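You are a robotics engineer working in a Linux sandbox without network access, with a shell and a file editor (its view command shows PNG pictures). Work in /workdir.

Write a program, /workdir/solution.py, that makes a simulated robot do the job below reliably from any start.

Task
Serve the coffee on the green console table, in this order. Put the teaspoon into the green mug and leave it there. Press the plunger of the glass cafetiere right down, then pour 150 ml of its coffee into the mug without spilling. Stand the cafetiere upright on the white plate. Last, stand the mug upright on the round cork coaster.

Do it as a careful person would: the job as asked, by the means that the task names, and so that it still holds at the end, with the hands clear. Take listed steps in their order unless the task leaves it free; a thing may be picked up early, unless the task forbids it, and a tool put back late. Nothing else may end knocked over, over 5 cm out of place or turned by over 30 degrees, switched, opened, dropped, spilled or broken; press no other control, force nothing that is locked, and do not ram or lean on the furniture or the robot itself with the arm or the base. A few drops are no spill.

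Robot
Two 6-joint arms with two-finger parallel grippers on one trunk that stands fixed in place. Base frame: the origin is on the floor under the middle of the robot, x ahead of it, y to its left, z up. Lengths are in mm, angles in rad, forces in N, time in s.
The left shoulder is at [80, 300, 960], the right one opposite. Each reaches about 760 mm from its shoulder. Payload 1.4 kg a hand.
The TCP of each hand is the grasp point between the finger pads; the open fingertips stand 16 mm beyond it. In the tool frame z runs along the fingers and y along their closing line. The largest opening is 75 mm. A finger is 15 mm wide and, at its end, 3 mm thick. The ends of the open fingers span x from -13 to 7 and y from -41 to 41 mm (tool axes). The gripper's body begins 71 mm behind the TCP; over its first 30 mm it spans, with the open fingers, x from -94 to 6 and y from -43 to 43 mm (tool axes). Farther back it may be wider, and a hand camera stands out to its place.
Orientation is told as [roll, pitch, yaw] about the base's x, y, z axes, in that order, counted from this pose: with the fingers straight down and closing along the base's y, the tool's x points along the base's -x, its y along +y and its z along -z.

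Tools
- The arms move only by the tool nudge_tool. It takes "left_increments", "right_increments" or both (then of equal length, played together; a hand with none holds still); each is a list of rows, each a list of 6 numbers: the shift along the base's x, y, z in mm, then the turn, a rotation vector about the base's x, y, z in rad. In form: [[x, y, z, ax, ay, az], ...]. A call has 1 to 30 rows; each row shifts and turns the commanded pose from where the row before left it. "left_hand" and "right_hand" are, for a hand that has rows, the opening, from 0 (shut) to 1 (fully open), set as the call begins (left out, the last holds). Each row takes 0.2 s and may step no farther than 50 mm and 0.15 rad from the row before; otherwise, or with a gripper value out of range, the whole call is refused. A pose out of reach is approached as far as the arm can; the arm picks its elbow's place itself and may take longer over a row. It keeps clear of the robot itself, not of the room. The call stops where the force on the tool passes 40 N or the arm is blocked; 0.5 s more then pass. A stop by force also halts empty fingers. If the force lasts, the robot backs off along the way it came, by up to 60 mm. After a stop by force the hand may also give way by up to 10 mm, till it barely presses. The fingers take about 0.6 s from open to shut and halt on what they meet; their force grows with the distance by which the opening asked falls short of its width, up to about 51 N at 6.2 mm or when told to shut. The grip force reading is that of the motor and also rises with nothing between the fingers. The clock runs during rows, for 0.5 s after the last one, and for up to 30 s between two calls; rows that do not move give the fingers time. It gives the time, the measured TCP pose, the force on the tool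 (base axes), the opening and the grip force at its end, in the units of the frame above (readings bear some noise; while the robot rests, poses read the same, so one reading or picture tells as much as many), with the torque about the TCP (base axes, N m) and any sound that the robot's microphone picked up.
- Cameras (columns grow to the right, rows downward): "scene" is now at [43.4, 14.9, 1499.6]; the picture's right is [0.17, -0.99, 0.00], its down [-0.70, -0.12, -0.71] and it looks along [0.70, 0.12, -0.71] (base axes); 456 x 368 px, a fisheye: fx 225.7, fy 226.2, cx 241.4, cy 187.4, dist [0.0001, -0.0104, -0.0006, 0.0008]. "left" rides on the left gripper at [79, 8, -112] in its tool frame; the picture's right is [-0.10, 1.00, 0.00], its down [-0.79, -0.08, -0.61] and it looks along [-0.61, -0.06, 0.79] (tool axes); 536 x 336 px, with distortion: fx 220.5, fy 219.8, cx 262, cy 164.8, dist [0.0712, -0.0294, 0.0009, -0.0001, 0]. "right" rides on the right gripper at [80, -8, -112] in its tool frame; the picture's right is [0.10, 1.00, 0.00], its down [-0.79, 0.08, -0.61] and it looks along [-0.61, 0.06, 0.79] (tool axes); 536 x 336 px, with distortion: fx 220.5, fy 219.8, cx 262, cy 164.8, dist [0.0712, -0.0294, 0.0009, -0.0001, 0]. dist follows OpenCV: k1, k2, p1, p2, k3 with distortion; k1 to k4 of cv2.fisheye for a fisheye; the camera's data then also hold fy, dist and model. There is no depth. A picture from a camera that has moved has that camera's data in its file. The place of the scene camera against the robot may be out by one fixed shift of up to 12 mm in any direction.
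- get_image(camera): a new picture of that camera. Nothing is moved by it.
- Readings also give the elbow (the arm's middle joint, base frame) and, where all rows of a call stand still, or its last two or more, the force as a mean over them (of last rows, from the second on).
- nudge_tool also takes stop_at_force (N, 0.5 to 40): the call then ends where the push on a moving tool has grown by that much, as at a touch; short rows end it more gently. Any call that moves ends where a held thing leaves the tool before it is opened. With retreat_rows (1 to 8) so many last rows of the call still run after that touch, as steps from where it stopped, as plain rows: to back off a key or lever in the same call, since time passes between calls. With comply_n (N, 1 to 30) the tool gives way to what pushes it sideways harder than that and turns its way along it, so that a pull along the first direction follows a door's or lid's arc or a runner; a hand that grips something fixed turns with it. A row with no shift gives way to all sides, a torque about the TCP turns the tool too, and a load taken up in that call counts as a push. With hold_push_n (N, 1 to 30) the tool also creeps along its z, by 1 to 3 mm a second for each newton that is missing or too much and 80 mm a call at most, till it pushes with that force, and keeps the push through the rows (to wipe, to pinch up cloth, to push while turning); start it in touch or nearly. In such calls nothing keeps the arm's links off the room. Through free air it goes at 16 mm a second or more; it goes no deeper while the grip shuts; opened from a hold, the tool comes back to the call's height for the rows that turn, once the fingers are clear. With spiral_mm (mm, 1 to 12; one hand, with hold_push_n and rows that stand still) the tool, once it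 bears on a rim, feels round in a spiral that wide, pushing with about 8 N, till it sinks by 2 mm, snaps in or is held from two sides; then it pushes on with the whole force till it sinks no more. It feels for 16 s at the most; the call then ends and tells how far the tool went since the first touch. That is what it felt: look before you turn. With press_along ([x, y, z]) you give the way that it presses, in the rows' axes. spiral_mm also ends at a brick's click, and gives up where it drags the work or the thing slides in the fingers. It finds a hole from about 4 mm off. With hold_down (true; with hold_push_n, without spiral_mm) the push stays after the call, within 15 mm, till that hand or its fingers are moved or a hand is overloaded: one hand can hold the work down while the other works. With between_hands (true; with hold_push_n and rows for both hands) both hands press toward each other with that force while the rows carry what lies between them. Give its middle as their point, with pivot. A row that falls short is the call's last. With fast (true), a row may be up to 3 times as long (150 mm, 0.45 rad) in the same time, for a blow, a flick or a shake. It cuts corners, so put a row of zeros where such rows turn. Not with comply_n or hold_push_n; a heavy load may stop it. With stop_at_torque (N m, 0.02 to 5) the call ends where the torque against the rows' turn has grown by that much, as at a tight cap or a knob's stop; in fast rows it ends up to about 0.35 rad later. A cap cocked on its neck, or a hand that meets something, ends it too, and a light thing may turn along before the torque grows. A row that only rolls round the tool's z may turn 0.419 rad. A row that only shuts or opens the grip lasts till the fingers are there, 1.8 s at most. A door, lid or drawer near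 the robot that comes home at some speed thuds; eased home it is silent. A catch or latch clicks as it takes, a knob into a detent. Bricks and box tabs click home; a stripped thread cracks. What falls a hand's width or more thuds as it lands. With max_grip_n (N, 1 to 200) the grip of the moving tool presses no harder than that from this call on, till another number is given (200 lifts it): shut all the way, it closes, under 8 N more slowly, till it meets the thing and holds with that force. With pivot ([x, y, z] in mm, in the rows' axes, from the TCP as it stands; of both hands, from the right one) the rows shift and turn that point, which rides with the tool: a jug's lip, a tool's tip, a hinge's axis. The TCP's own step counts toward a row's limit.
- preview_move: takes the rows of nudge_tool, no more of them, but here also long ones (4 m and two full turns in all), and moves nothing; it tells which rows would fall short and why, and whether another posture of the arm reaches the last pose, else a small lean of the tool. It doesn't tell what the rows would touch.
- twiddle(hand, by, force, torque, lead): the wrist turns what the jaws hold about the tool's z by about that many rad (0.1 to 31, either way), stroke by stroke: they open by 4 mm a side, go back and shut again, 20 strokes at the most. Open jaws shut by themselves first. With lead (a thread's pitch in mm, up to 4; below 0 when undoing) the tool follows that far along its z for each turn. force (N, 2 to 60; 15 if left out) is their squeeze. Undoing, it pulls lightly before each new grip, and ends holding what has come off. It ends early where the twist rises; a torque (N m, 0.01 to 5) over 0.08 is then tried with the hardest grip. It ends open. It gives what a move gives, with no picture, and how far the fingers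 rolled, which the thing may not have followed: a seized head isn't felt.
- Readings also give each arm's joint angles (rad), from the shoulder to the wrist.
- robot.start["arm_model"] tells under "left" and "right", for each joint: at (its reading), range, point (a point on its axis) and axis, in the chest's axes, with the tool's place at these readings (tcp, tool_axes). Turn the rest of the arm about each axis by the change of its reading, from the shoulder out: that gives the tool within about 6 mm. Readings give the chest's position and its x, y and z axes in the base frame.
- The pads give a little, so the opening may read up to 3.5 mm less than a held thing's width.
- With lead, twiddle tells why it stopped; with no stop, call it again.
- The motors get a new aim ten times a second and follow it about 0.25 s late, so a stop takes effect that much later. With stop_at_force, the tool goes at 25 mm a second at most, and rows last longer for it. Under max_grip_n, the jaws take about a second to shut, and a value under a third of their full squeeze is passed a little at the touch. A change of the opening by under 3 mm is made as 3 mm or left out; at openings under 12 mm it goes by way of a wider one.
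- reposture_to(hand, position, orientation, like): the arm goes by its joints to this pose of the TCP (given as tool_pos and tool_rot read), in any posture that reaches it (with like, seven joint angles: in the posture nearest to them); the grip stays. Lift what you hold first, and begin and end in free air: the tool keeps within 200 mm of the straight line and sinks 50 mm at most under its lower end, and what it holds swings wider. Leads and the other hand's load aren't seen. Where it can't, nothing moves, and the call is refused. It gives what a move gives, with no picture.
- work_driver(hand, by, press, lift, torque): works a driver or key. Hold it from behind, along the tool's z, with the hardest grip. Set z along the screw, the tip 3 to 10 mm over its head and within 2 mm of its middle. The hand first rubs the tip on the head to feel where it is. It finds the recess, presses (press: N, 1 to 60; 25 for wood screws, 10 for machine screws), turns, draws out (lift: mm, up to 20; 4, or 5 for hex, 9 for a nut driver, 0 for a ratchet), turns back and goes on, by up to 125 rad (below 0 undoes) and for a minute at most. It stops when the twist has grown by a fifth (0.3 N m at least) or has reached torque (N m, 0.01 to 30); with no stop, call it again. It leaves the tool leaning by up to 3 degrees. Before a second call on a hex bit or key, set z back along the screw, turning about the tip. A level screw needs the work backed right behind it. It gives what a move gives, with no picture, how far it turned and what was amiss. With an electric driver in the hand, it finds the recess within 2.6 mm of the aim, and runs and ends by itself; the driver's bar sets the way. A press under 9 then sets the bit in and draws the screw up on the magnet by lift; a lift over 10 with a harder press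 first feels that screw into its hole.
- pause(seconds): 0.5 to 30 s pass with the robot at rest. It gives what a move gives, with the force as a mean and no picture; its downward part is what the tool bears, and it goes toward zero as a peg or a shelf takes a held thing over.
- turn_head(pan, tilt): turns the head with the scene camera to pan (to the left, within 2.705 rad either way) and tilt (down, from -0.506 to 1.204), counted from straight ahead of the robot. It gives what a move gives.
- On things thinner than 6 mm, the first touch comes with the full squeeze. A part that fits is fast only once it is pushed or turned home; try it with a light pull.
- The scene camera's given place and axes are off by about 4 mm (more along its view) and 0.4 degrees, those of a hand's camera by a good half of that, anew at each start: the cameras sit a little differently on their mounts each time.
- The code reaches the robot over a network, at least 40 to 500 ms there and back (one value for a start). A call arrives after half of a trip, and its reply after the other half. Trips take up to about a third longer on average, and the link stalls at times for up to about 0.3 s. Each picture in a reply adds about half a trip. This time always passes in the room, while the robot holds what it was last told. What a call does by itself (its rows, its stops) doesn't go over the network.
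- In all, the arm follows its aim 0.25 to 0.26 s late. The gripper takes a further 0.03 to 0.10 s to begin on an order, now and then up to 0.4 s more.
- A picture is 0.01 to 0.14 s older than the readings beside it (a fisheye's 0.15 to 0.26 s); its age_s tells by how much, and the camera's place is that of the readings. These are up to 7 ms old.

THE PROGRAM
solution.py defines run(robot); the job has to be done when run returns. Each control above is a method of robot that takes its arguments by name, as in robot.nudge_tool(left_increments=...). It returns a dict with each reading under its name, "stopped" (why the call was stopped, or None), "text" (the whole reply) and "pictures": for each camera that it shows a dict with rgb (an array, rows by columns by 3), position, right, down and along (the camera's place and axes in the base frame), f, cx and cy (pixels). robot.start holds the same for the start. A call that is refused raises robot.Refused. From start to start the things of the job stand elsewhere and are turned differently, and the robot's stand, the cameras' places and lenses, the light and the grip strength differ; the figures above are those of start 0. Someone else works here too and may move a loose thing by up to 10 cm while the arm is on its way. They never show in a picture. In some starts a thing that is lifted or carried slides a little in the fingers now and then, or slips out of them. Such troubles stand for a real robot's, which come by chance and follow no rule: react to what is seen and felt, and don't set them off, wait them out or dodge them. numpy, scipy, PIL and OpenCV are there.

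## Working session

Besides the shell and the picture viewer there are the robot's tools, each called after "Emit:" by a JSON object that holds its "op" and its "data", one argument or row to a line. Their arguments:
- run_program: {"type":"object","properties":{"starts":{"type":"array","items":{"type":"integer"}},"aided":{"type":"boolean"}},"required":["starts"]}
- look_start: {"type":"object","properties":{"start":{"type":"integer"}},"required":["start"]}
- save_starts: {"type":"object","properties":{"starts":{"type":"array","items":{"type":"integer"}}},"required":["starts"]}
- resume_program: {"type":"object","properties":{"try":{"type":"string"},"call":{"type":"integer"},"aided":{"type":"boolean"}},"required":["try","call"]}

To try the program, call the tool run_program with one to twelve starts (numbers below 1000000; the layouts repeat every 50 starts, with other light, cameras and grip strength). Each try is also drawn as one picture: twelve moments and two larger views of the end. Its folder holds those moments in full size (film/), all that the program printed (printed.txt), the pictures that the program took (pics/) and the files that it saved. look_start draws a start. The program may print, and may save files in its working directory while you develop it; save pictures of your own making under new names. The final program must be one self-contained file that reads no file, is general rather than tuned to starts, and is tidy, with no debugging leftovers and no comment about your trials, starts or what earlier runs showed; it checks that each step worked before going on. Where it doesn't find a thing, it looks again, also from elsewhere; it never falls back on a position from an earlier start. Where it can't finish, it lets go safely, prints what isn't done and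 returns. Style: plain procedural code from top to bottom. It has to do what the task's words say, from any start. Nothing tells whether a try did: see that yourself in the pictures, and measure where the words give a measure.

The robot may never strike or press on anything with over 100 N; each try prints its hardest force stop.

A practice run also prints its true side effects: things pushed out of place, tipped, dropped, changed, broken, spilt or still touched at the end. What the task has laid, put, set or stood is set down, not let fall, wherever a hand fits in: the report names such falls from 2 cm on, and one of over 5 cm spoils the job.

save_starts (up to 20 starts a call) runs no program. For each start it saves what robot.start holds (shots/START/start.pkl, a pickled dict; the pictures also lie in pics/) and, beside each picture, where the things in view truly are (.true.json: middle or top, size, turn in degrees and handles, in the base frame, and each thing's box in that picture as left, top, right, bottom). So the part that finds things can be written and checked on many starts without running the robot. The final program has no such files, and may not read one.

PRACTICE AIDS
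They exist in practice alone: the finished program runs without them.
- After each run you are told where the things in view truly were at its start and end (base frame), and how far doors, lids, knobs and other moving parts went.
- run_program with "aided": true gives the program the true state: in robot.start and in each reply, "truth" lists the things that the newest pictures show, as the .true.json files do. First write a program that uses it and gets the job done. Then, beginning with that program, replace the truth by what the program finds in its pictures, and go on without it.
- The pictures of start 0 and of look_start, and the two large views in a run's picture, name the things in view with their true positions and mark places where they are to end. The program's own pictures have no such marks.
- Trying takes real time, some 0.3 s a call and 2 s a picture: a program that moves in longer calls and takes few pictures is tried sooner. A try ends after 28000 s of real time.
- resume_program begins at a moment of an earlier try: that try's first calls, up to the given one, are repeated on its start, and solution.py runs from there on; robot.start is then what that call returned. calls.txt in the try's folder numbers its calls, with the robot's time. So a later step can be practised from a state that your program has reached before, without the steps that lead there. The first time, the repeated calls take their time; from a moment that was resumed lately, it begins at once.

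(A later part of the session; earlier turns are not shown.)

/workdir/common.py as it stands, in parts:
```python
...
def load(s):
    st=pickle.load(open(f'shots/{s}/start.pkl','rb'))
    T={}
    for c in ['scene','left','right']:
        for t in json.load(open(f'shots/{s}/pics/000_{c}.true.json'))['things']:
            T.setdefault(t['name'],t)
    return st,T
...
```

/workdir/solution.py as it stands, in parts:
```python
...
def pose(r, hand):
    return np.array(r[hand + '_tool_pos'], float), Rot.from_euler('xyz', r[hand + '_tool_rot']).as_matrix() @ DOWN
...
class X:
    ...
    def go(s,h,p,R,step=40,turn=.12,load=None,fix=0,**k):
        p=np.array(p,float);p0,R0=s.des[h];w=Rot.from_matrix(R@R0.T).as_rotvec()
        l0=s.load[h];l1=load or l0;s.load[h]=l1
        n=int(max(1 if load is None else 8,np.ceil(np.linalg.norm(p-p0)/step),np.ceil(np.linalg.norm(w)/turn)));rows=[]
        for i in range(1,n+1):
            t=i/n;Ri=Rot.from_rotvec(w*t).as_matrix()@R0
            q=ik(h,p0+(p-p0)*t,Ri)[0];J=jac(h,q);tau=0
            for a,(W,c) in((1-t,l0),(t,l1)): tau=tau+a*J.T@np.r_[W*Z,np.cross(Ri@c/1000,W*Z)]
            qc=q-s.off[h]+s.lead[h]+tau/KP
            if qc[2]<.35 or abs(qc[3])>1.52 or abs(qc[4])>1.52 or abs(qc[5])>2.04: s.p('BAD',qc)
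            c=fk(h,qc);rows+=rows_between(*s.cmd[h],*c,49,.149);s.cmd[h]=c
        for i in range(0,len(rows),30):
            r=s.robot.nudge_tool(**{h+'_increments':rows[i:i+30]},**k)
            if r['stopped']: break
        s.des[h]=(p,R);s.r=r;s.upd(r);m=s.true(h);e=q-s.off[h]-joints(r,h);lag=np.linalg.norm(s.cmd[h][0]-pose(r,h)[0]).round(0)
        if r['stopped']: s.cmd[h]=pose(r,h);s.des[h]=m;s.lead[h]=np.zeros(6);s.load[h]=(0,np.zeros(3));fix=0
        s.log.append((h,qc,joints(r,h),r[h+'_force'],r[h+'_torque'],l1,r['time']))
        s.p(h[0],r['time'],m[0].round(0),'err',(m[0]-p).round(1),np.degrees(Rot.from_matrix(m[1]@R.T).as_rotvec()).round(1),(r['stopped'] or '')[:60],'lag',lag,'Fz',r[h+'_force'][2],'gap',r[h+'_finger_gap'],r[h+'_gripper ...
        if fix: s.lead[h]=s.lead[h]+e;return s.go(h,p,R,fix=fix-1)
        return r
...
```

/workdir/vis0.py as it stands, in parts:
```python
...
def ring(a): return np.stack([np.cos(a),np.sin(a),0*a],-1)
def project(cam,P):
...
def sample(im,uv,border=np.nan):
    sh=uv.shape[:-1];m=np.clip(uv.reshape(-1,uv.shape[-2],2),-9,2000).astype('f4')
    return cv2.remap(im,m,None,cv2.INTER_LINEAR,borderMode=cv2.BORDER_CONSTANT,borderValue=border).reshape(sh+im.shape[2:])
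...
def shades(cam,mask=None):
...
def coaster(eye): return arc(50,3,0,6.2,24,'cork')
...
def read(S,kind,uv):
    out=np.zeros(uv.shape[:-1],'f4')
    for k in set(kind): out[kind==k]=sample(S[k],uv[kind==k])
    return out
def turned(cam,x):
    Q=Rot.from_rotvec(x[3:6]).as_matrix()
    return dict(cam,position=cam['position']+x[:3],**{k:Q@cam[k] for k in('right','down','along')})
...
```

View /workdir/v/a.png

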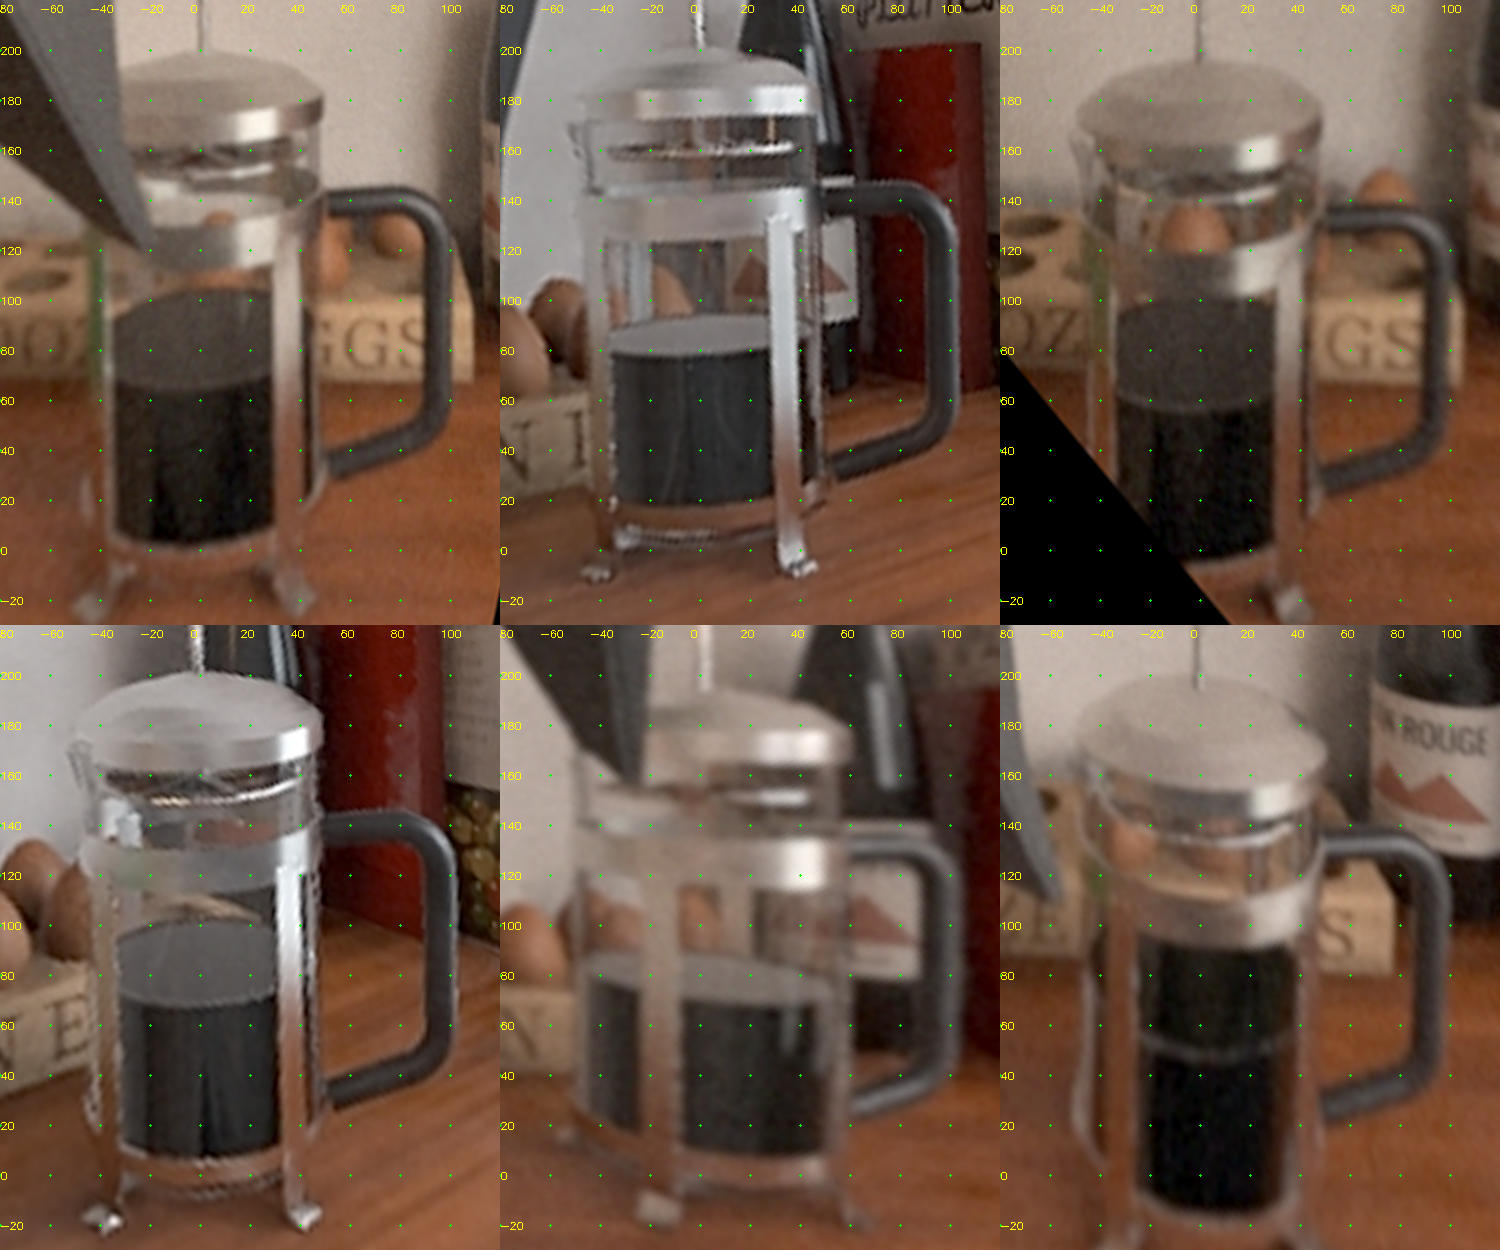

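```bash
cd /workdir; cat > t.py <<'E'
import pickle
from lib0 import *
from vis0 import turned,ring,sample
from common import *
def hv(a): return ring(np.radians(a))
Z=np.array([0,0,1.])
def balance(rgb):
    im=cv2.GaussianBlur(rgb.astype('f4'),(0,0),.7);px=im[::4,::4].reshape(-1,3)
    g=px[(px.max(1)<1.6*px.min(1))&(px.max(1)<245)&(px.min(1)>35)]
    g=g[g[:,1]>=np.median(g[:,1])];w=np.median(g/g[:,1:2],0)
    return im/w.astype('f4'),w,np.median(g[:,1])
def stats(c,T,out,rob):
    im,w,lum=balance(c['rgb']);m=T['green mug'];M=np.array([*m['centre'][:2],912.])-20.5*hv(m['yaw']);K=np.array([*T['cafetiere plunger']['centre'][:2],912.])
    e=c['position'];f=lambda O:(e-O)*[1,1,0]/np.linalg.norm((e-O)[:2])
    sp=T['teaspoon'];S=np.array([*sp['centre'][:2],912.]);U=hv(sp['yaw']);V=np.cross(Z,U)
    pts=dict(wood=[S+35*V+a*U for a in(-40,0,40)]+[S-30*V+a*U for a in(-40,0,40)],mug=[M+42*f(M)+z*Z for z in(30,50,70)],inner=[M-38*f(M)+90*Z],cork=[np.array(T['coaster']['centre'])+d for d in([0,0,0],[20,0,0],[0,-20,0])],plate=[np.array(T['side plate']['centre'])+[30,40,-5]],knob=[K+327*Z],lid=[K+190*Z+20*f(K)],bowl=[S+50*U+7*Z],
       coffee=[K+50*Z+45*hv(T['cafetiere']['yaw']+90*round((np.degrees(np.arctan2(*f(K)[1::-1]))-T['cafetiere']['yaw'])/90))],handle=[K+95*hv(T['cafetiere']['yaw'])+90*Z])
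    col={}
    for k,P in pts.items():
        uv=project(c,np.array(P))
        if rob and not((uv[:,0]>5).all() and(uv[:,0]<530).all() and(uv[:,1]>2).all() and(uv[:,1]<135).all()): continue
        col[k]=np.median(sample(im,uv[None])[0],0)
    out.setdefault('wb',[]).append([w[0],w[2],lum,0])
    for k,(R,G,B) in col.items():
        out.setdefault(k,[]).append([(R-G)/(R+G+10),(G-B)/(G+B+10),max(R,G,B)/lum,max(R,G,B)/col['wood'][0] if 'wood' in col else np.nan])
def show(out):
    for k,v in out.items():
        v=np.array(v);print('%-7s'%k,len(v),' | '.join(' '.join('%5.2f'%a for a in np.nanpercentile(v[:,j],[4,50,96])) for j in range(4)))
out={}
for s in range(50):
    st,T=load(s);stats(st['pictures']['scene'],T,out,0)
show(out);out={};print()
for s in(0,11,22):
    T=load(s)[1]
    for h,x,C,r,cam in pickle.load(open(f'v/err{s}.pkl','rb')):
        if h!='scene': stats(turned(cam,x),T,out,1)
show(out)
E
python t.py
```

```text
wb      50  1.04  1.08  1.14 |  0.91  0.95  1.00 | 124.38 153.81 178.85 |  0.00  0.00  0.00
wood    50  0.14  0.25  0.27 |  0.15  0.23  0.27 |  0.46  0.56  0.66 |  1.00  1.00  1.00
mug     50 -0.24 -0.21 -0.15 |  0.22  0.26  0.29 |  0.30  0.42  0.54 |  0.54  0.79  0.96
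inner   50 -0.03 -0.02  0.01 |  0.01  0.03  0.05 |  0.64  0.80  1.10 |  1.10  1.48  1.90
cork    50 -0.02  0.12  0.13 | -0.03  0.17  0.19 |  0.42  0.74  0.88 |  0.75  1.39  1.56
plate   50 -0.05 -0.03  0.03 | -0.03 -0.01  0.02 |  0.16  1.40  1.71 |  0.31  2.49  2.97
knob    50 -0.02  0.00  0.04 | -0.03 -0.01  0.04 |  0.15  0.27  0.60 |  0.30  0.49  1.06
lid     50 -0.00  0.01  0.01 | -0.00  0.01  0.02 |  0.65  0.74  0.92 |  1.16  1.38  1.55
bowl    50  0.01  0.04  0.18 |  0.01  0.03  0.15 |  0.38  0.53  0.66 |  0.65  0.98  1.17
coffee  50 -0.02  0.12  0.31 | -0.07  0.04  0.25 |  0.01  0.07  0.32 |  0.02  0.13  0.62
handle  50  0.00  0.09  0.21 | -0.00  0.05  0.14 |  0.18  0.45  0.91 |  0.33  0.78  1.64

wb      132  1.04  1.09  1.15 |  0.88  0.94  0.99 | 119.48 149.45 175.77 |  0.00  0.00  0.00
bowl    71  0.00  0.02  0.04 | -0.00  0.01  0.05 |  0.37  0.62  0.80 |  0.59  0.96  1.25
coffee  85 -0.01  0.05  0.22 | -0.02  0.04  0.14 |  0.04  0.14  0.30 |  0.05  0.20  0.36
wood    43  0.11  0.26  0.27 |  0.08  0.20  0.24 |  0.55  0.63  0.83 |  1.00  1.00  1.00
cork    24  0.09  0.12  0.13 |  0.14  0.17  0.19 |  0.73  0.84  0.95 |  0.88  1.29  1.42
mug     65 -0.24 -0.20 -0.11 |  0.20  0.25  0.32 |  0.24  0.40  0.64 |  0.40  0.65  0.95
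inner   53 -0.04 -0.02  0.03 |  0.01  0.03  0.08 |  0.57  0.88  1.40 |  1.06  1.32  1.83
plate   44 -0.04 -0.03  0.08 | -0.03 -0.02  0.04 |  0.49  1.45  1.83 |  0.69  2.33  2.53
lid     39 -0.01  0.01  0.02 | -0.00  0.01  0.02 |  0.71  0.88  1.04 |  1.19  1.38  1.44
handle  65 -0.02  0.03  0.12 | -0.03  0.00  0.10 |  0.15  0.25  0.71 |  0.23  0.29  0.65
knob    11 -0.03  0.03  0.08 | -0.03  0.01  0.04 |  0.16  0.21  1.17 |  0.27  0.32  1.31
```

```bash
mkdir -p /workdir/src; cd /workdir
cat > src/p1.py <<'E'
"""Serve coffee: spoon into the mug, press the plunger, pour 150 ml, cafetiere onto the plate, mug onto the coaster.

Lengths are in mm and angles in rad. A pose is a pair (position, rotation matrix) in the base frame.
"""
from itertools import product
from types import SimpleNamespace

import cv2
import numpy as np
from scipy.ndimage import map_coordinates
from scipy.spatial.transform import Rotation

DEG = np.pi / 180
EX, EY, UP = np.eye(3)
TABLE = 912.0
SIDE = {"left": 1.0, "right": -1.0}


# ---------------------------------------------------------------- geometry

def length(v):
    return np.linalg.norm(v, axis=-1)


def unit(v):
    return v / (length(v)[..., None] + 1e-9)


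def ramp(x, zero, one):
    return np.clip((x - zero) / (one - zero), 0, 1)


def wrap(angle):
    return (angle + np.pi) % (2 * np.pi) - np.pi


def toward(angle):
    """Level unit vectors with these bearings."""
    return np.stack([np.cos(angle), np.sin(angle), np.zeros_like(angle)], -1)


def bearing(v):
    return np.arctan2(v[..., 1], v[..., 0])


def spin(vector):
    """Rotation matrix of a rotation vector."""
    return cv2.Rodrigues(np.asarray(vector, float))[0]


def turn_between(a, b):
    return Rotation.from_matrix(b @ a.T).as_rotvec()


def yawed(points, angle):
    """Points turned about the vertical; the angles broadcast against them."""
    c, s = np.cos(angle), np.sin(angle)
    x, y, z = np.moveaxis(points, -1, 0)
    return np.stack(np.broadcast_arrays(c * x - s * y, s * x + c * y, z), -1)


def aim(heading, pitch, roll=0.0):
    """Tool axes for fingers that point along a bearing, pitched down from level; unrolled, the camera is below."""
    return spin(UP * heading) @ spin(EY * (np.pi / 2 + pitch)) @ spin(UP * roll)


def compose(a, b):
    return a[0] + a[1] @ b[0], a[1] @ b[1]


def inverse(a):
    return -a[0] @ a[1], a[1].T


def shifted(pose, shift):
    return pose[0] + shift, pose[1]


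def line(a, b, step=30.0, turn=0.12):
    """Poses on the straight way from a (left out) to b."""
    w = turn_between(a[1], b[1])
    n = int(max(1, np.ceil(length(b[0] - a[0]) / step), np.ceil(length(w) / turn)))
    return [(a[0] + (b[0] - a[0]) * t, spin(w * t) @ a[1]) for t in np.arange(1, n + 1) / n]


# ---------------------------------------------------------------- the arms

UPPER_ARM, FOREARM, WRIST_LINK, ELBOW_BEND = 264.0, 252.3, 74.0, 0.2401
WRIST_TO_TCP = np.array([44.0, 0.0, 166.3])
JOINT_LOW = np.array([-1.7, -1.4, 0.75, -1.5, -1.5, -2.0])
JOINT_HIGH = np.array([1.7, 1.6, 2.9, 1.5, 1.5, 2.0])
STIFFNESS = np.array([80.0, 80.0, 80.0, 10.0, 10.0, 10.0])      # N m per rad
FRICTION = np.array([0.25, 0.45, 0.55, 0.5, 0.4, 0.35]) * DEG    # by how much a moving joint trails


def shoulder(hand):
    return np.array([60.0, 300.0 * SIDE[hand], 960.0])


def skeleton(hand, q):
    """A point on each joint's axis, the axes, and the tool pose."""
    ahead, across = toward(q[0]), toward(q[0] + np.pi / 2)
    slopes = np.array([q[1], q[1] + q[2] - ELBOW_BEND, q[1] + q[2] + q[3]])
    links = np.outer(np.sin(slopes), ahead) + np.outer(np.cos(slopes), UP)
    points = shoulder(hand) + np.cumsum([0 * UP, 20 * ahead, UPPER_ARM * links[0], FOREARM * links[1],
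                                         WRIST_LINK * links[2], 0 * UP], 0)
    wrist = spin(UP * q[0]) @ spin(EY * slopes[2])
    tool = wrist @ spin(EX * q[4]) @ spin(UP * q[5])
    axes = np.array([UP, across, across, across, wrist[:, 0], tool[:, 2]])
    return points, axes, (points[5] + tool @ WRIST_TO_TCP, tool)


def tool_pose(hand, q):
    return skeleton(hand, q)[2]


def joints_for(hand, pose):
    """Joint angles for a tool pose; out of reach, the elbow comes out straight, which is beyond its range."""
    wrist = pose[0] - pose[1] @ WRIST_TO_TCP - shoulder(hand)
    swing = bearing(wrist)
    m = spin(-UP * swing) @ pose[1]
    slope = np.arctan2(m[0, 2], m[2, 2]) % (2 * np.pi)
    out = np.hypot(wrist[0], wrist[1]) - 20 - WRIST_LINK * np.sin(slope)
    up = wrist[2] - WRIST_LINK * np.cos(slope)
    bend = np.arccos(np.clip((out ** 2 + up ** 2 - UPPER_ARM ** 2 - FOREARM ** 2) / (2 * UPPER_ARM * FOREARM), -1, 1))
    lift = np.arctan2(out, up) - np.arctan2(FOREARM * np.sin(bend), UPPER_ARM + FOREARM * np.cos(bend))
    return np.array([swing, lift, bend + ELBOW_BEND, slope - lift - bend - ELBOW_BEND,
                     -np.arcsin(np.clip(m[1, 2], -1, 1)), np.arctan2(m[1, 0], m[1, 1])])


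def joint_margin(q):
    return min(np.min(q - JOINT_LOW), np.min(JOINT_HIGH - q))


def read_pose(reading, hand):
    rotation = Rotation.from_euler("xyz", reading[hand + "_tool_rot"]).as_matrix() @ np.diag([-1.0, 1.0, -1.0])
    return np.array(reading[hand + "_tool_pos"], float), rotation


def sag(hand, q, weight, centre):
    """How far the command must lead each joint to bear a weight (N) at a point of the tool frame."""
    points, axes, (tcp, tool) = skeleton(hand, q)
    return weight * np.cross(axes, tcp + tool @ centre - points)[:, 2] / 1000 / STIFFNESS


def hand_balls(gap):
    """Balls (x, y, z, radius) in the tool frame that cover the fingers, the gripper and its camera."""
    finger = [(1, 2, 11, 5), (-1, 4, -2, 8), (-5, 7, -18, 12), (-8, 12, -38, 15), (-12, 16, -56, 19),
              (-28, 7, -22, 10), (-44, 10, -42, 15), (-50, 14, -58, 18), (-78, 10, -60, 15)]
    fingers = [(x, side * (gap / 2 + y), z, r) for side in (-1, 1) for x, y, z, r in finger]
    body = [(x, y, -86, 22) for x in (-14, -44, -74) for y in (-28, 0, 28)]
    return np.array(fingers + body + [(-44, 0, -125, 34), (20, 0, -125, 14), (50, 0, -125, 12), (84, 0, -124, 19)])


def arm_balls(hand, q, gap):
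    """Balls (x, y, z, radius) in the base frame that cover an arm, from the fingertips to the shoulder."""
    points, axes, (tcp, tool) = skeleton(hand, q)
    balls = hand_balls(gap)
    balls[:, :3] = tcp + balls[:, :3] @ tool.T
    slope = q[1] + q[2] + np.pi / 2
    crook = points[2] - 60 * (toward(q[0]) * np.sin(slope) + UP * np.cos(slope))
    links = [(points[4] - 60 * axes[4], points[4], 3, 40), (points[4], points[3], 3, 42),
             (points[3], crook, 7, 42), (crook, points[2], 2, 55), (points[2], points[1], 6, 45)]
    return np.vstack([balls] + [np.c_[np.linspace(a, b, n), np.full(n, r)] for a, b, n, r in links])
E
cat > src/p2.py <<'E'


# ---------------------------------------------------------------- outlines of the things
# A thing's frame has its origin on the table; x points to the handle of the mug or the cafetiere, and along the
# spoon to the tip of its bowl. An outline is a table with a row for each edge point: place, tangent, the side from
# which it can be seen, distance from that place to the silhouette, the shade inside, and whether yaw leaves it alone.

GREEN, WHITE, CORK, STEEL, BLACK, DARK = range(6)
KNOB_UP, KNOB_DOWN = 327.0, 209.0
BODY = {"mug": (43.0, 100.0), "pot": (47.0, 185.0)}     # radius and height of what hides other things
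MUG_WALL = np.array([(33, 2), (38, 15), (41, 35), (42.5, 60), (43, 98)])
MUG_HANDLE = [(48, 86), (60, 85), (72, 78), (77, 62), (75, 45), (65, 32), (48, 28)]
POT_HANDLE = [(55, 137), (80, 138), (90, 134), (95, 122), (95, 55), (92, 45), (84, 39), (55, 30)]
SPOON_STEM = np.array([(-116, 1.5, 4.5), (-92, 2, 4.5), (-68, 6, 3.5), (-48, 11, 2.8), (-30, 13, 2.5)])


def resample(points, n):
    points = np.array(points, float)
    along = np.r_[0, np.cumsum(length(np.diff(points, axis=0)))]
    return np.stack([np.interp(np.linspace(0, along[-1], n), along, column) for column in points.T], 1)


def upright(profile):
    """Points (x, z) of a profile as points of the plane y = 0."""
    return np.outer(profile[:, 0], EX) + np.outer(profile[:, 1], UP)


def edge(points, shade, radius=0.0, facing=0.0, is_round=False, tangent=None):
    """Outline rows for a curve that runs anticlockwise round its shade, as the viewer sees it."""
    rows = np.zeros((len(points), 12))
    rows[:, :3], rows[:, 6:9], rows[:, 9], rows[:, 10], rows[:, 11] = points, facing, radius, shade, is_round
    rows[:, 3:6] = unit(np.gradient(points, axis=0)) if tangent is None else tangent
    return rows


def tube(points, shade, radius, **kind):
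    tangent = unit(np.gradient(points, axis=0))
    return np.vstack([edge(points, shade, radius, tangent=side * tangent, **kind) for side in (1, -1)])


def circle(radius, height, shade, n, outward=0.0, sense=1):
    """A level circle, seen from outside (outward 1), from across the middle (-1) or from anywhere (0)."""
    spokes = toward(np.arange(n) * 2 * np.pi / n)
    return edge(radius * spokes + height * UP, shade, facing=outward * spokes, is_round=True,
                tangent=sense * np.cross(UP, spokes))


def knob_outline(height):
    angles = np.arange(8) * np.pi / 4
    return np.vstack([edge(np.tile(height * UP, (8, 1)), BLACK, 12.0, is_round=True,
                           tangent=np.outer(np.cos(angles), UP) + np.outer(np.sin(angles), across))
                      for across in (EX, EY)])


def mug_outline():
    wall = resample(MUG_WALL, 12)[1:]
    return np.vstack([tube(wall[:, 1:] * UP, GREEN, wall[:, 0], is_round=True), circle(33, 1, GREEN, 20, 1),
                      circle(41, 100, GREEN, 32, 1, -1), tube(upright(resample(MUG_HANDLE, 12)), GREEN, 5.0)])


def pot_outline(knob):
    parts = [knob_outline(knob), circle(49, 178, STEEL, 16, -1), tube(upright(resample(POT_HANDLE, 22)), DARK, 5.7),
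             tube(np.outer([168, 174, 180], UP), STEEL, 49.0, is_round=True)]
    for middle in np.arange(4) * np.pi / 2:         # the coffee shows between the four steel straps
        spokes = toward(middle + np.linspace(-30, 30, 5) * DEG)
        parts.append(edge(45 * spokes + 24 * UP, BLACK, facing=spokes, is_round=True))
        for side in (-1, 1):
            spoke = toward(middle + side * 38 * DEG)
            parts.append(edge(46 * spoke + np.outer([30, 38, 46, 54], UP), BLACK, facing=spoke, tangent=side * UP))
    return np.vstack(parts)


def spoon_outline():
    stem = resample(SPOON_STEM, 12)
    bowl = toward(np.linspace(-145, 145, 13) * DEG) * [21, 14, 0] + 8 * UP
    end = edge(np.array([(-118, 2, 1.5), (-118, 0, 1.5), (-118, -2, 1.5)]), STEEL)
    return np.vstack([tube(upright(stem), STEEL, stem[:, 2]), edge(bowl, STEEL, is_round=True), end])


def outline(s, name):
    if name == "pot":
        return pot_outline(s.knob)
    return {"mug": mug_outline, "spoon": spoon_outline, "plate": lambda: circle(99, 19, WHITE, 40),
            "coaster": lambda: circle(50, 3, CORK, 28)}[name]()


def behind_cylinder(points, eye, radius, height):
    """Whether an upright cylinder at the origin stands between points and the eye."""
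    ray = eye - points
    t = np.clip(-np.sum(points[..., :2] * ray[..., :2], -1) / np.sum(ray[..., :2] ** 2, -1), 0, 1)
    nearest = points + t[..., None] * ray
    depth = np.sqrt(np.maximum(radius ** 2 - np.sum(nearest[..., :2] ** 2, -1), 0))
    return (t > 0) & (depth > 0) & (nearest[..., 2] - depth * ray[..., 2] / length(ray[..., :2]) < height)


def silhouette(rows, eye, name):
    """Edge points of an outline as seen from the eye (in the thing's frame), their outward normals, and which show."""
    sight = eye - rows[:, :3]
    tangent, radius = rows[:, 3:6], rows[:, 9:10]
    square = sight - tangent * np.sum(sight * tangent, -1, keepdims=True)
    near = np.clip(radius / length(square)[..., None], 0, 0.95)
    normal = unit(np.cross(tangent, sight)) * np.sqrt(1 - near ** 2) + unit(square) * near
    points = rows[:, :3] + radius * normal
    shows = np.sum(unit(sight) * rows[:, 6:9], -1) >= 0.25 * length(rows[:, 6:9])
    if name in BODY:
        sticks_out = length(rows[:, :2]) > BODY[name][0] + 4
        shows &= ~(sticks_out & behind_cylinder(points, eye, *BODY[name]))
    return points, normal, shows


# ---------------------------------------------------------------- pictures
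# One Kalman filter holds what is uncertain: the joints' offsets, the cameras' mounts and the places of the things.

SLOT = {"left": slice(0, 6), "right": slice(6, 12), "left camera": slice(12, 18), "right camera": slice(18, 24),
        "scene camera": slice(24, 30), "wobble": slice(30, 36), "mug": slice(36, 39), "pot": slice(39, 42),
        "spoon": slice(42, 45), "plate": slice(45, 48), "coaster": slice(48, 51)}
THINGS = ("mug", "pot", "plate", "coaster", "spoon")
SPREAD = np.r_[[2 * DEG] * 12, ([1.5] * 3 + [0.2 * DEG] * 3) * 2, [7.0] * 3, [0.3 * DEG] * 3, [1.0] * 3,
               [0.15 * DEG] * 3, [6.0, 6.0, 8 * DEG] * 5]
GOOD_SCORE = {"mug": 0.3, "pot": 0.2, "plate": 0.4, "coaster": 0.3, "spoon": 0.25}


def forget(s, name, spread=None):
    """Make a part of the estimate uncertain again."""
    slot = SLOT[name]
    s.cov[slot, :] = s.cov[:, slot] = 0
    s.cov[slot, slot] = np.diag(np.square(SPREAD[slot] if spread is None else spread))


def place(s, name):
    return np.r_[s.x[SLOT[name]][:2], TABLE]


def yaw(s, name):
    return wrap(s.x[SLOT[name]][2])


def true_joints(s, hand):
    return joints_for(hand, read_pose(s.reading, hand)) + s.x[SLOT[hand]]


def camera_as_read(picture):
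    return np.array(picture["position"], float), np.array([picture[k] for k in ("right", "down", "along")], float).T


def camera_pose(view, x):
    mount = x[SLOT[view.name + " camera"]]
    if view.name == "scene":
        return view.mount[0] + mount[:3], spin(mount[3:]) @ view.mount[1]
    mount = mount + x[SLOT["wobble"]]
    tool = tool_pose(view.name, view.joints + x[SLOT[view.name]])
    return compose(tool, (view.mount[0] + mount[:3], spin(mount[3:]) @ view.mount[1]))


def project(view, camera, points):
    """Pixels of points; those that the lens cannot show land far outside the picture."""
    x, y, z = np.moveaxis((points - camera[0]) @ camera[1], -1, 0)
    lens, k, r = view.picture, view.picture["dist"], np.hypot(x, y) + 1e-9
    angle = np.arctan2(r, z)
    if lens["model"] == "fisheye":
        scale = angle * np.polyval([k[3], k[2], k[1], k[0], 1], angle ** 2) / r
    else:
        t = np.tan(np.minimum(angle, 1.45))
        scale = t * np.polyval([k[4], k[1], k[0], 1], np.minimum(t * t, 2.4)) / r
    return np.stack([lens["cx"] + lens["f"] * x * scale, lens["cy"] + lens["fy"] * y * scale], -1)


def shade_maps(rgb):
    """How much each pixel looks like each shade, after balancing the picture on its bright grey parts."""
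    image = cv2.GaussianBlur(np.float32(rgb), (0, 0), 0.7)
    pixels = image[::4, ::4].reshape(-1, 3)
    grey = pixels[(pixels.max(1) < 1.6 * pixels.min(1)) & (pixels.max(1) < 245) & (pixels.min(1) > 70)]
    white = np.median(grey[grey[:, 1] >= np.median(grey[:, 1])], 0) if len(grey) > 200 else [162, 150, 142]
    r, g, b = np.moveaxis(image / np.float32(white), -1, 0)
    red, yellow, bright = (r - g) / (r + g + 0.07), (g - b) / (g + b + 0.07), np.maximum(r, g)
    return np.stack([ramp(yellow - red, 0.08, 0.36), ramp(b, 0.35, 1.2),
                     ramp(g, 0.38, 0.58) * ramp(yellow, 0.04, 0.12) * ramp(red, 0.0, 0.06), ramp(red, 0.23, 0.05),
                     ramp(bright, 0.7, 0.15), ramp(bright, 0.9, 0.3) * ramp(red, 0.25, 0.08)])


def robot_mask(s, view):
    """The pixels that the robot itself covers."""
    camera, mask = camera_pose(view, s.x), np.zeros(view.picture["rgb"].shape[:2], np.uint8)
    ring = toward(np.arange(10) * np.pi / 5)
    for hand in SIDE:
        gap, shapes = s.reading[hand + "_finger_gap"], []
        if hand == view.name:
            shapes.append(np.array(list(product((8, -94), (-50, 50), (-70, -100)))))
            finger = np.array([(7, 0, 16), (7, 3, 16), (-5, 3, 16), (7, 7, -8), (7, 0, -70), (7, 12, -30),
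                               (-60, 0, -40), (-60, 14, -40), (7, 12, -70)]) + gap / 2 * EY
            root = np.array([(7, 12, -30), (7, 32, -58), (7, 32, -72), (7, 0, -72), (-50, 20, -50)]) + gap / 2 * EY
            shapes += [part * [1, side, 1] for part in (finger, root) for side in (-1, 1)]
            outlines = [project(view, view.mount, shape) for shape in shapes]
        else:
            balls = arm_balls(hand, true_joints(s, hand), gap)
            outlines = []
            for ball in balls[unit(balls[:, :3] - camera[0]) @ camera[1][:, 2] > 0.3]:
                sight = unit(ball[:3] - camera[0])
                across = unit(np.cross(sight, camera[1][:, 0]))
                outlines.append(project(view, camera, ball[:3] + (ball[3] + 6) * ring @ [across, np.cross(sight, across), sight]))
        for points in outlines:
            cv2.fillConvexPoly(mask, cv2.convexHull(np.int32(np.round(points))), 1)
    return cv2.dilate(mask, np.ones((7, 7), np.uint8)) > 0


def make_view(s, name, picture):
    view = SimpleNamespace(name=name, picture=picture, mount=camera_as_read(picture), shades=shade_maps(picture["rgb"]))
    if name != "scene":
        view.joints = joints_for(name, compose(view.mount, inverse(s.mount[name])))
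        view.mount = s.mount[name]
    view.shades[:, robot_mask(s, view)] = np.nan
    return view


def sample(view, shade, pixels):
    """Shade values at pixels; NaN outside the picture and on the robot."""
    where = np.broadcast_arrays(shade, pixels[..., 1], pixels[..., 0])
    return map_coordinates(view.shades, where, order=1, cval=np.nan)


def hidden_by_others(s, name, points, eye):
    hidden = np.zeros(points.shape[:-1], bool)
    for other in BODY:
        if other != name and other in s.known:
            hidden |= behind_cylinder(points - place(s, other), eye - place(s, other), *BODY[other])
    return hidden


def contrasts(s, view, name, rows, spots, base=TABLE):
    """For each spot (x, y, yaw) and outline row: the shade inside less that outside; NaN where it cannot be seen."""
    camera = camera_pose(view, s.x)
    origin, angle = np.c_[spots[:, :2], np.full(len(spots), base)][:, None], spots[:, 2:]
    points, normal, shows = silhouette(rows, yawed(camera[0] - origin, -angle), name)
    points, normal = origin + yawed(points, angle), yawed(normal, angle)
    step = np.clip(length(points - camera[0]) / 160, 2.5, 5.0)[..., None]
    depth = np.where(rows[:, 9:10] > 0, np.minimum(step, rows[:, 9:10]), step)
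    inside, outside = (sample(view, rows[:, 10], project(view, camera, points + d * normal)) for d in (-depth, step))
    return np.where(shows & ~hidden_by_others(s, name, points, camera[0]), inside - outside, np.nan)


def scores(s, views, name, rows, spots):
    """Mean contrast at each spot; what cannot be seen counts as little."""
    total = count = 0
    for view in views:
        c = np.vstack([contrasts(s, view, name, rows, part) for part in np.array_split(spots, 1 + len(spots) // 2000)])
        total, count = total + np.nansum(c, 1), count + np.isfinite(c).sum(1)
    return total / np.maximum(count, 0.45 * len(rows) * len(views))


def search(s, views, name, middle, reach):
    """The best spot (x, y, yaw) for a thing within reach (along x and y) of a place, and its score."""
    rows = outline(s, name)
    xs, ys = (middle[i] + np.arange(-reach[i], reach[i] + 1, 5.0) for i in (0, 1))
    spots = np.array(list(product(xs, ys, [0.0])))
    spots = spots[np.argsort(-scores(s, views, name, rows[rows[:, 11] > 0][::2], spots))[:60]]
    if not rows[:, 11].all():
        spots = (spots[:, None] + np.outer(np.arange(-180, 180, 5) * DEG, UP)).reshape(-1, 3)
    best = spots[np.argmax(scores(s, views, name, rows, spots))]
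    spots = best + np.array(list(product([-2.0, 0, 2], [-2.0, 0, 2], np.arange(-4, 5, 2) * DEG)))
    score = scores(s, views, name, rows, spots)
    return spots[np.argmax(score)], score.max()


def find_edges(view, shade, pixels, normal, reach):
    """How far along its normal each edge point finds the sharpest fall of its shade, and how sharp that is."""
    offsets = np.arange(-reach - 2, reach + 2.01, 0.5)
    profile = sample(view, shade[:, None], pixels[:, None] + offsets[:, None] * normal[:, None])
    fall, offsets = np.nan_to_num(profile[:, :-6] - profile[:, 6:]), offsets[3:-3]
    best = np.argmax((fall * (1 - 0.3 * (offsets / (reach + 1)) ** 2))[:, 1:-1], 1) + 1
    before, peak, after = (fall[np.arange(len(best)), best + i] for i in (-1, 0, 1))
    between = np.clip((after - before) / np.maximum(2 * peak - before - after, 1e-3), -1, 1)
    return offsets[best] + 0.25 * between, np.clip(peak, 0, 1)


def expected_edges(s, view, names, x, root):
    """Shades, pixels and normals of the things' edge points under estimate x, and the pixels' slopes along root."""
    eye, parts = camera_pose(view, x)[0], []
    for name in names:
        rows, spot = outline(s, name), x[SLOT[name]]
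        origin = np.r_[spot[:2], TABLE]
        points, normal, shows = silhouette(rows, yawed(eye - origin, -spot[2]), name)
        shows &= ~hidden_by_others(s, name, origin + yawed(points, spot[2]), eye)
        parts.append(np.c_[points, normal, rows[:, 3:6], rows[:, 10], np.full(len(rows), SLOT[name].start)][shows])
    table = np.vstack(parts)
    slot = table[:, 10].astype(int)

    def pixels_at(x, shift=0.0):
        origin = np.c_[x[slot], x[slot + 1], np.full(len(slot), TABLE)]
        return project(view, camera_pose(view, x), origin + yawed(table[:, :3] + shift, x[slot + 2]))

    pixels = pixels_at(x)
    normal = unit(pixels_at(x, 0.2 * table[:, 6:9]) - pixels)[:, ::-1] * [1, -1]
    normal *= np.sign(np.sum((pixels_at(x, 0.2 * table[:, 3:6]) - pixels) * normal, 1))[:, None]
    slopes = np.stack([(pixels_at(x + 0.01 * column) - pixels) * 100 for column in root.T], -1)
    return table[:, 9], pixels, normal, slopes


def rough_fit(view, shade, pixels, normal, slopes):
    """Try the three ways in which the estimate moves the picture most; gives the best step, in standard deviations."""
    inside = np.isfinite(sample(view, shade, pixels))
    if inside.sum() < 10:
        return np.zeros(slopes.shape[-1])
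    _, size, ways = np.linalg.svd(slopes[inside].reshape(-1, slopes.shape[-1]), full_matrices=False)
    size = size[:3] / np.sqrt(inside.sum())
    steps = np.array(list(product(*(np.linspace(-2.8, 2.8, 1 + 2 * int(min(k, 12))) * (k >= 1) for k in size))))
    steps = steps[length(steps) < 3.3] @ ways[:3]
    moved = pixels + np.einsum("nij,kj->kni", slopes, steps)
    contrast = sample(view, shade, moved - 3 * normal) - sample(view, shade, moved + 3 * normal)
    return steps[np.argmax(np.nansum(contrast, 1) - 0.5 * length(steps) ** 2)]


def refine(s, view, names):
    """Fit the outlines of these things to a picture, and update the estimate with what it shows."""
    s.x[SLOT["wobble"]] = 0
    forget(s, "wobble")
    root = np.linalg.cholesky(s.cov + 1e-12 * np.eye(len(s.x)))
    step = rough_fit(view, *expected_edges(s, view, names, s.x, root))
    for reach in (8, 6, 4, 3, 2, 2):
        shade, pixels, normal, slopes = expected_edges(s, view, names, s.x + root @ step, root)
        miss, strength = find_edges(view, shade, pixels, normal, reach)
        slopes = np.einsum("ni,nij->nj", normal, slopes)
        miss = miss + slopes @ step
        for _ in range(5):
            weight = 0.5 * strength ** 2 / (1 + ((miss - slopes @ step) / (0.4 * reach + 0.4)) ** 2) ** 2
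            information = slopes.T @ (slopes * weight[:, None]) + np.eye(len(step))
            step = np.linalg.solve(information, slopes.T @ (weight * miss))
    s.x, s.cov = s.x + root @ step, root @ np.linalg.inv(information) @ root.T
E
cat > dv.py <<'E'
# offline helpers
import pickle,time,sys
for f in('p1','p2'): exec(open(f'/workdir/src/{f}.py').read())
from common import load
np.set_printoptions(precision=2,suppress=True,linewidth=170)
def state(st):
    s=SimpleNamespace(reading=st,x=np.zeros(51),cov=np.diag(SPREAD**2),known=set(),knob=KNOB_UP)
    s.mount={h:compose(inverse(read_pose(st,h)),camera_as_read(st['pictures'][h])) for h in SIDE};return s
def truth(T):
    o={}
    for k,n,d in(('mug','green mug',-20.5),('pot','cafetiere',-28),('spoon','teaspoon',48),('plate','side plate',0),('coaster','coaster',0)):
        if n in T: t=T[n];a=t['yaw']*DEG;o[k]=np.r_[(np.array(t['centre'])+d*toward(a))[:2],a]
    return o
def draw(s,v,names,sc=2):
    im=cv2.resize(v.picture['rgb'][:,:,::-1],None,fx=sc,fy=sc,interpolation=cv2.INTER_CUBIC)
    cv2.drawContours(im,[np.int32(k*sc) for k in cv2.findContours(np.isnan(v.shades[0]).astype('u1'),0,1)[0]],-1,(255,128,0),1)
    if names:
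      sh,px,n,_=expected_edges(s,v,names,s.x,np.zeros((51,1)));d,w=find_edges(v,sh,px,n,2)
      for a,b in zip(px,w): cv2.circle(im,tuple(np.clip((a+.5)*sc-.5,-9,2999).round().astype(int)),1,(0,255,255) if b>.25 else (255,0,255),-1)
    return im
E
cat > t.py <<'E'
from dv import *
E={k:[] for k in THINGS};ims=[]
for i in range(0,50):
    st,T=load(i);tr=truth(T);s=state(st);t0=time.time();v=make_view(s,'scene',st['pictures']['scene']);sc={}
    for k in THINGS:
        spot,sc[k]=search(s,[v],k,(540,0),(200,520));s.x[SLOT[k]]=spot
        if sc[k]>.15: s.known.add(k)
    refine(s,v,list(s.known));o=''
    for k in THINGS:
        e=s.x[SLOT[k]]-tr[k];e[2]=wrap(e[2])/DEG*(k not in('plate','coaster'));E[k].append(np.r_[e,sc[k]])
        if length(e[:2])>18 or abs(e[2])>12: o+=' %s %s %.2f (%.0f)'%(k,e.round(0),sc[k],tr[k][2]/DEG)
    if o: print(i,o)
    if i in(0,7,22,41): ims.append(draw(s,v,list(s.known)))
print(time.time()-t0)
m=np.median([np.array(E[k])[:,:2] for k in THINGS],0)
for k in THINGS:
    a=np.array(E[k]);a[:,:2]-=m;print(k,np.percentile(a,[10,50,90],axis=0).T.ravel())
cv2.imwrite('v/a.png',np.vstack([np.hstack(ims[:2]),np.hstack(ims[2:])]))
E
python t.py
```

```text
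0  mug [ 8. -2. 37.] 0.71 (-12)
1  pot [  90. -258.  -46.] 0.28 (-19) plate [162. -98.   0.] 0.29 (-163)
2  mug [ -6.   5. 134.] 0.62 (-109) pot [  -2.    7. -112.] 0.41 (67)
3  mug [  4.  -4. 150.] 0.61 (-135) pot [ 6. -4. 40.] 0.33 (-16)
4  pot [ 5. 10. 36.] 0.42 (-5) spoon [239. 184. 118.] 0.56 (-97)
5  mug [ 2. -5. 14.] 0.69 (11) pot [-134. -205.   12.] 0.31 (12)
6  mug [ 1.  6. 26.] 0.68 (-6)
7  mug [16. -5. 35.] 0.71 (-15) pot [10. -5. 46.] 0.44 (-15) coaster [19. -3. -0.] 0.56 (86)
8  mug [12.  6. 36.] 0.71 (-21) coaster [ 282. -470.    0.] 0.40 (-33) spoon [274. -10. -80.] 0.69 (102)
9  mug [  4.   3. 105.] 0.63 (-93)
10  coaster [ 244. -385.    0.] 0.42 (-6)
11  mug [14.  7. 18.] 0.69 (-16) coaster [13. 13.  0.] 0.68 (-9)
12  pot [  3.  -4. -42.] 0.37 (-4) spoon [ 217. -127.   72.] 0.75 (-87)
13  mug [   5.    2. -165.] 0.72 (-175) plate [ 139. -100.    0.] 0.19 (-170)
14  mug [  15.    3. -140.] 0.65 (154) pot [21.  0.  1.] 0.30 (172) plate [21.  2.  0.] 0.95 (-177) coaster [19.  5.  0.] 0.91 (-27) spoon [18.  5.  1.] 0.74 (-90)
15  spoon [233. -56.  84.] 0.49 (-81)
16  mug [  1.   9. 131.] 0.65 (-111) pot [  8.   8. -29.] 0.42 (-11)
17  mug [  10.    2. -129.] 0.64 (148) spoon [ 245. -251.   78.] 0.67 (83)
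18  spoon [ 239. -153.   88.] 0.62 (-90)
19  mug [ -3. -11. 165.] 0.68 (-172) spoon [130.  78. -97.] 0.54 (-85)
20  mug [ -1.   7. -46.] 0.74 (53) spoon [ 100. -108.  -99.] 0.62 (-96)
21  mug [ -3.   3. 104.] 0.58 (-97) coaster [-160. -573.   -0.] 0.17 (175)
22  mug [  7.  -1. -83.] 0.68 (81) coaster [ -39. -822.    0.] 0.26 (-95) spoon [ 238. -203. -113.] 0.75 (-90)
23  coaster [-137. -621.    0.] 0.12 (-31)
24  pot [  0.  -4. -41.] 0.39 (0)
26  mug [  5.   7. -43.] 0.72 (50) coaster [ 197. -457.    0.] 0.29 (-22) spoon [240. 216.  92.] 0.68 (-77)
27  spoon [239.  52. 126.] 0.56 (-109)
28  mug [ -2.  -3. -31.] 0.68 (46) pot [  5.  -6. -25.] 0.35 (-18) plate [145. -58.   0.] 0.26 (-169) spoon [ 215. -105.  -71.] 0.68 (81)
29  mug [  4.  -5. 159.] 0.60 (-139) spoon [240.  49. 105.] 0.62 (-90)
30  mug [  7.  -3. -97.] 0.71 (97) spoon [ 196. -352. -129.] 0.74 (114)
31  mug [ -7.  -4. 170.] 0.69 (-168) pot [ -7.  -2. 129.] 0.35 (-173) spoon [ 182. -237.   80.] 0.70 (-91)
32  mug [-8. -0. 82.] 0.62 (-64) spoon [ 226. -165. -107.] 0.63 (-95)
33  mug [  5.   6. 138.] 0.61 (-143) pot [ 144. -237.  -88.] 0.34 (-127) spoon [241. -14.  89.] 0.60 (-79)
34  mug [  -4.   -5. -164.] 0.66 (-171) spoon [137.  62. -79.] 0.54 (-97)
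35  mug [  8. -10. 102.] 0.68 (-78) pot [  9.  -8. -37.] 0.37 (-7) spoon [255.  69. -53.] 0.62 (68)
36  spoon [ 218. -264.   80.] 0.71 (84)
37  mug [  15.    3. -101.] 0.67 (125) plate [18.  2.  0.] 0.87 (-99) coaster [21.  6. -0.] 0.77 (156) spoon [240. -79. -56.] 0.54 (68)
38  mug [  5.   6. 104.] 0.62 (-74) pot [  8.   5. -30.] 0.32 (-4) spoon [240. 102. 117.] 0.58 (-85)
39  mug [10.  8. 18.] 0.70 (2)
40  spoon [134.  37. -73.] 0.61 (-96)
41  mug [ -1.  -2. -83.] 0.62 (83)
42  mug [  8.  -2. 138.] 0.66 (-120)
43  mug [ -2.  -1. -51.] 0.66 (81)
44  mug [-0.  6. 87.] 0.66 (-87)
45  mug [ -7.   2. -62.] 0.68 (67)
46  mug [ 19.   2. 123.] 0.63 (-113) pot [22.  1.  2.] 0.51 (117) plate [23. -1. -0.] 0.87 (17) coaster [20.  6. -0.] 0.77 (94) spoon [19.  6. -1.] 0.71 (158)
48  pot [ 147. -260.  151.] 0.37 (-6) spoon [226. -21. -54.] 0.55 (75)
49  mug [  14.    1. -157.] 0.69 (-178) coaster [20.  2.  0.] 0.19 (-44) spoon [ 304. -221. -102.] 0.59 (91)
2.149803400039673
mug [  -4.76   -2.03    0.     -1.96    0.      1.07 -103.8     0.73  138.      0.62    0.67    0.71]
pot [ -1.4    0.     3.92  -3.85  -0.61   0.03 -37.65  -0.67  14.64   0.33   0.41   0.51]
plate [ 0.    1.75  5.59 -2.67  0.    2.58  0.    0.    0.    0.7   0.88  0.96]
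coaster [  -6.09   -0.91    3.09 -400.92    0.82    4.57    0.      0.      0.      0.39    0.7     0.9 ]
spoon [  -0.09   52.48  233.54 -199.35    1.27   66.23  -97.64   -0.38   89.77    0.56    0.67    0.75]
```

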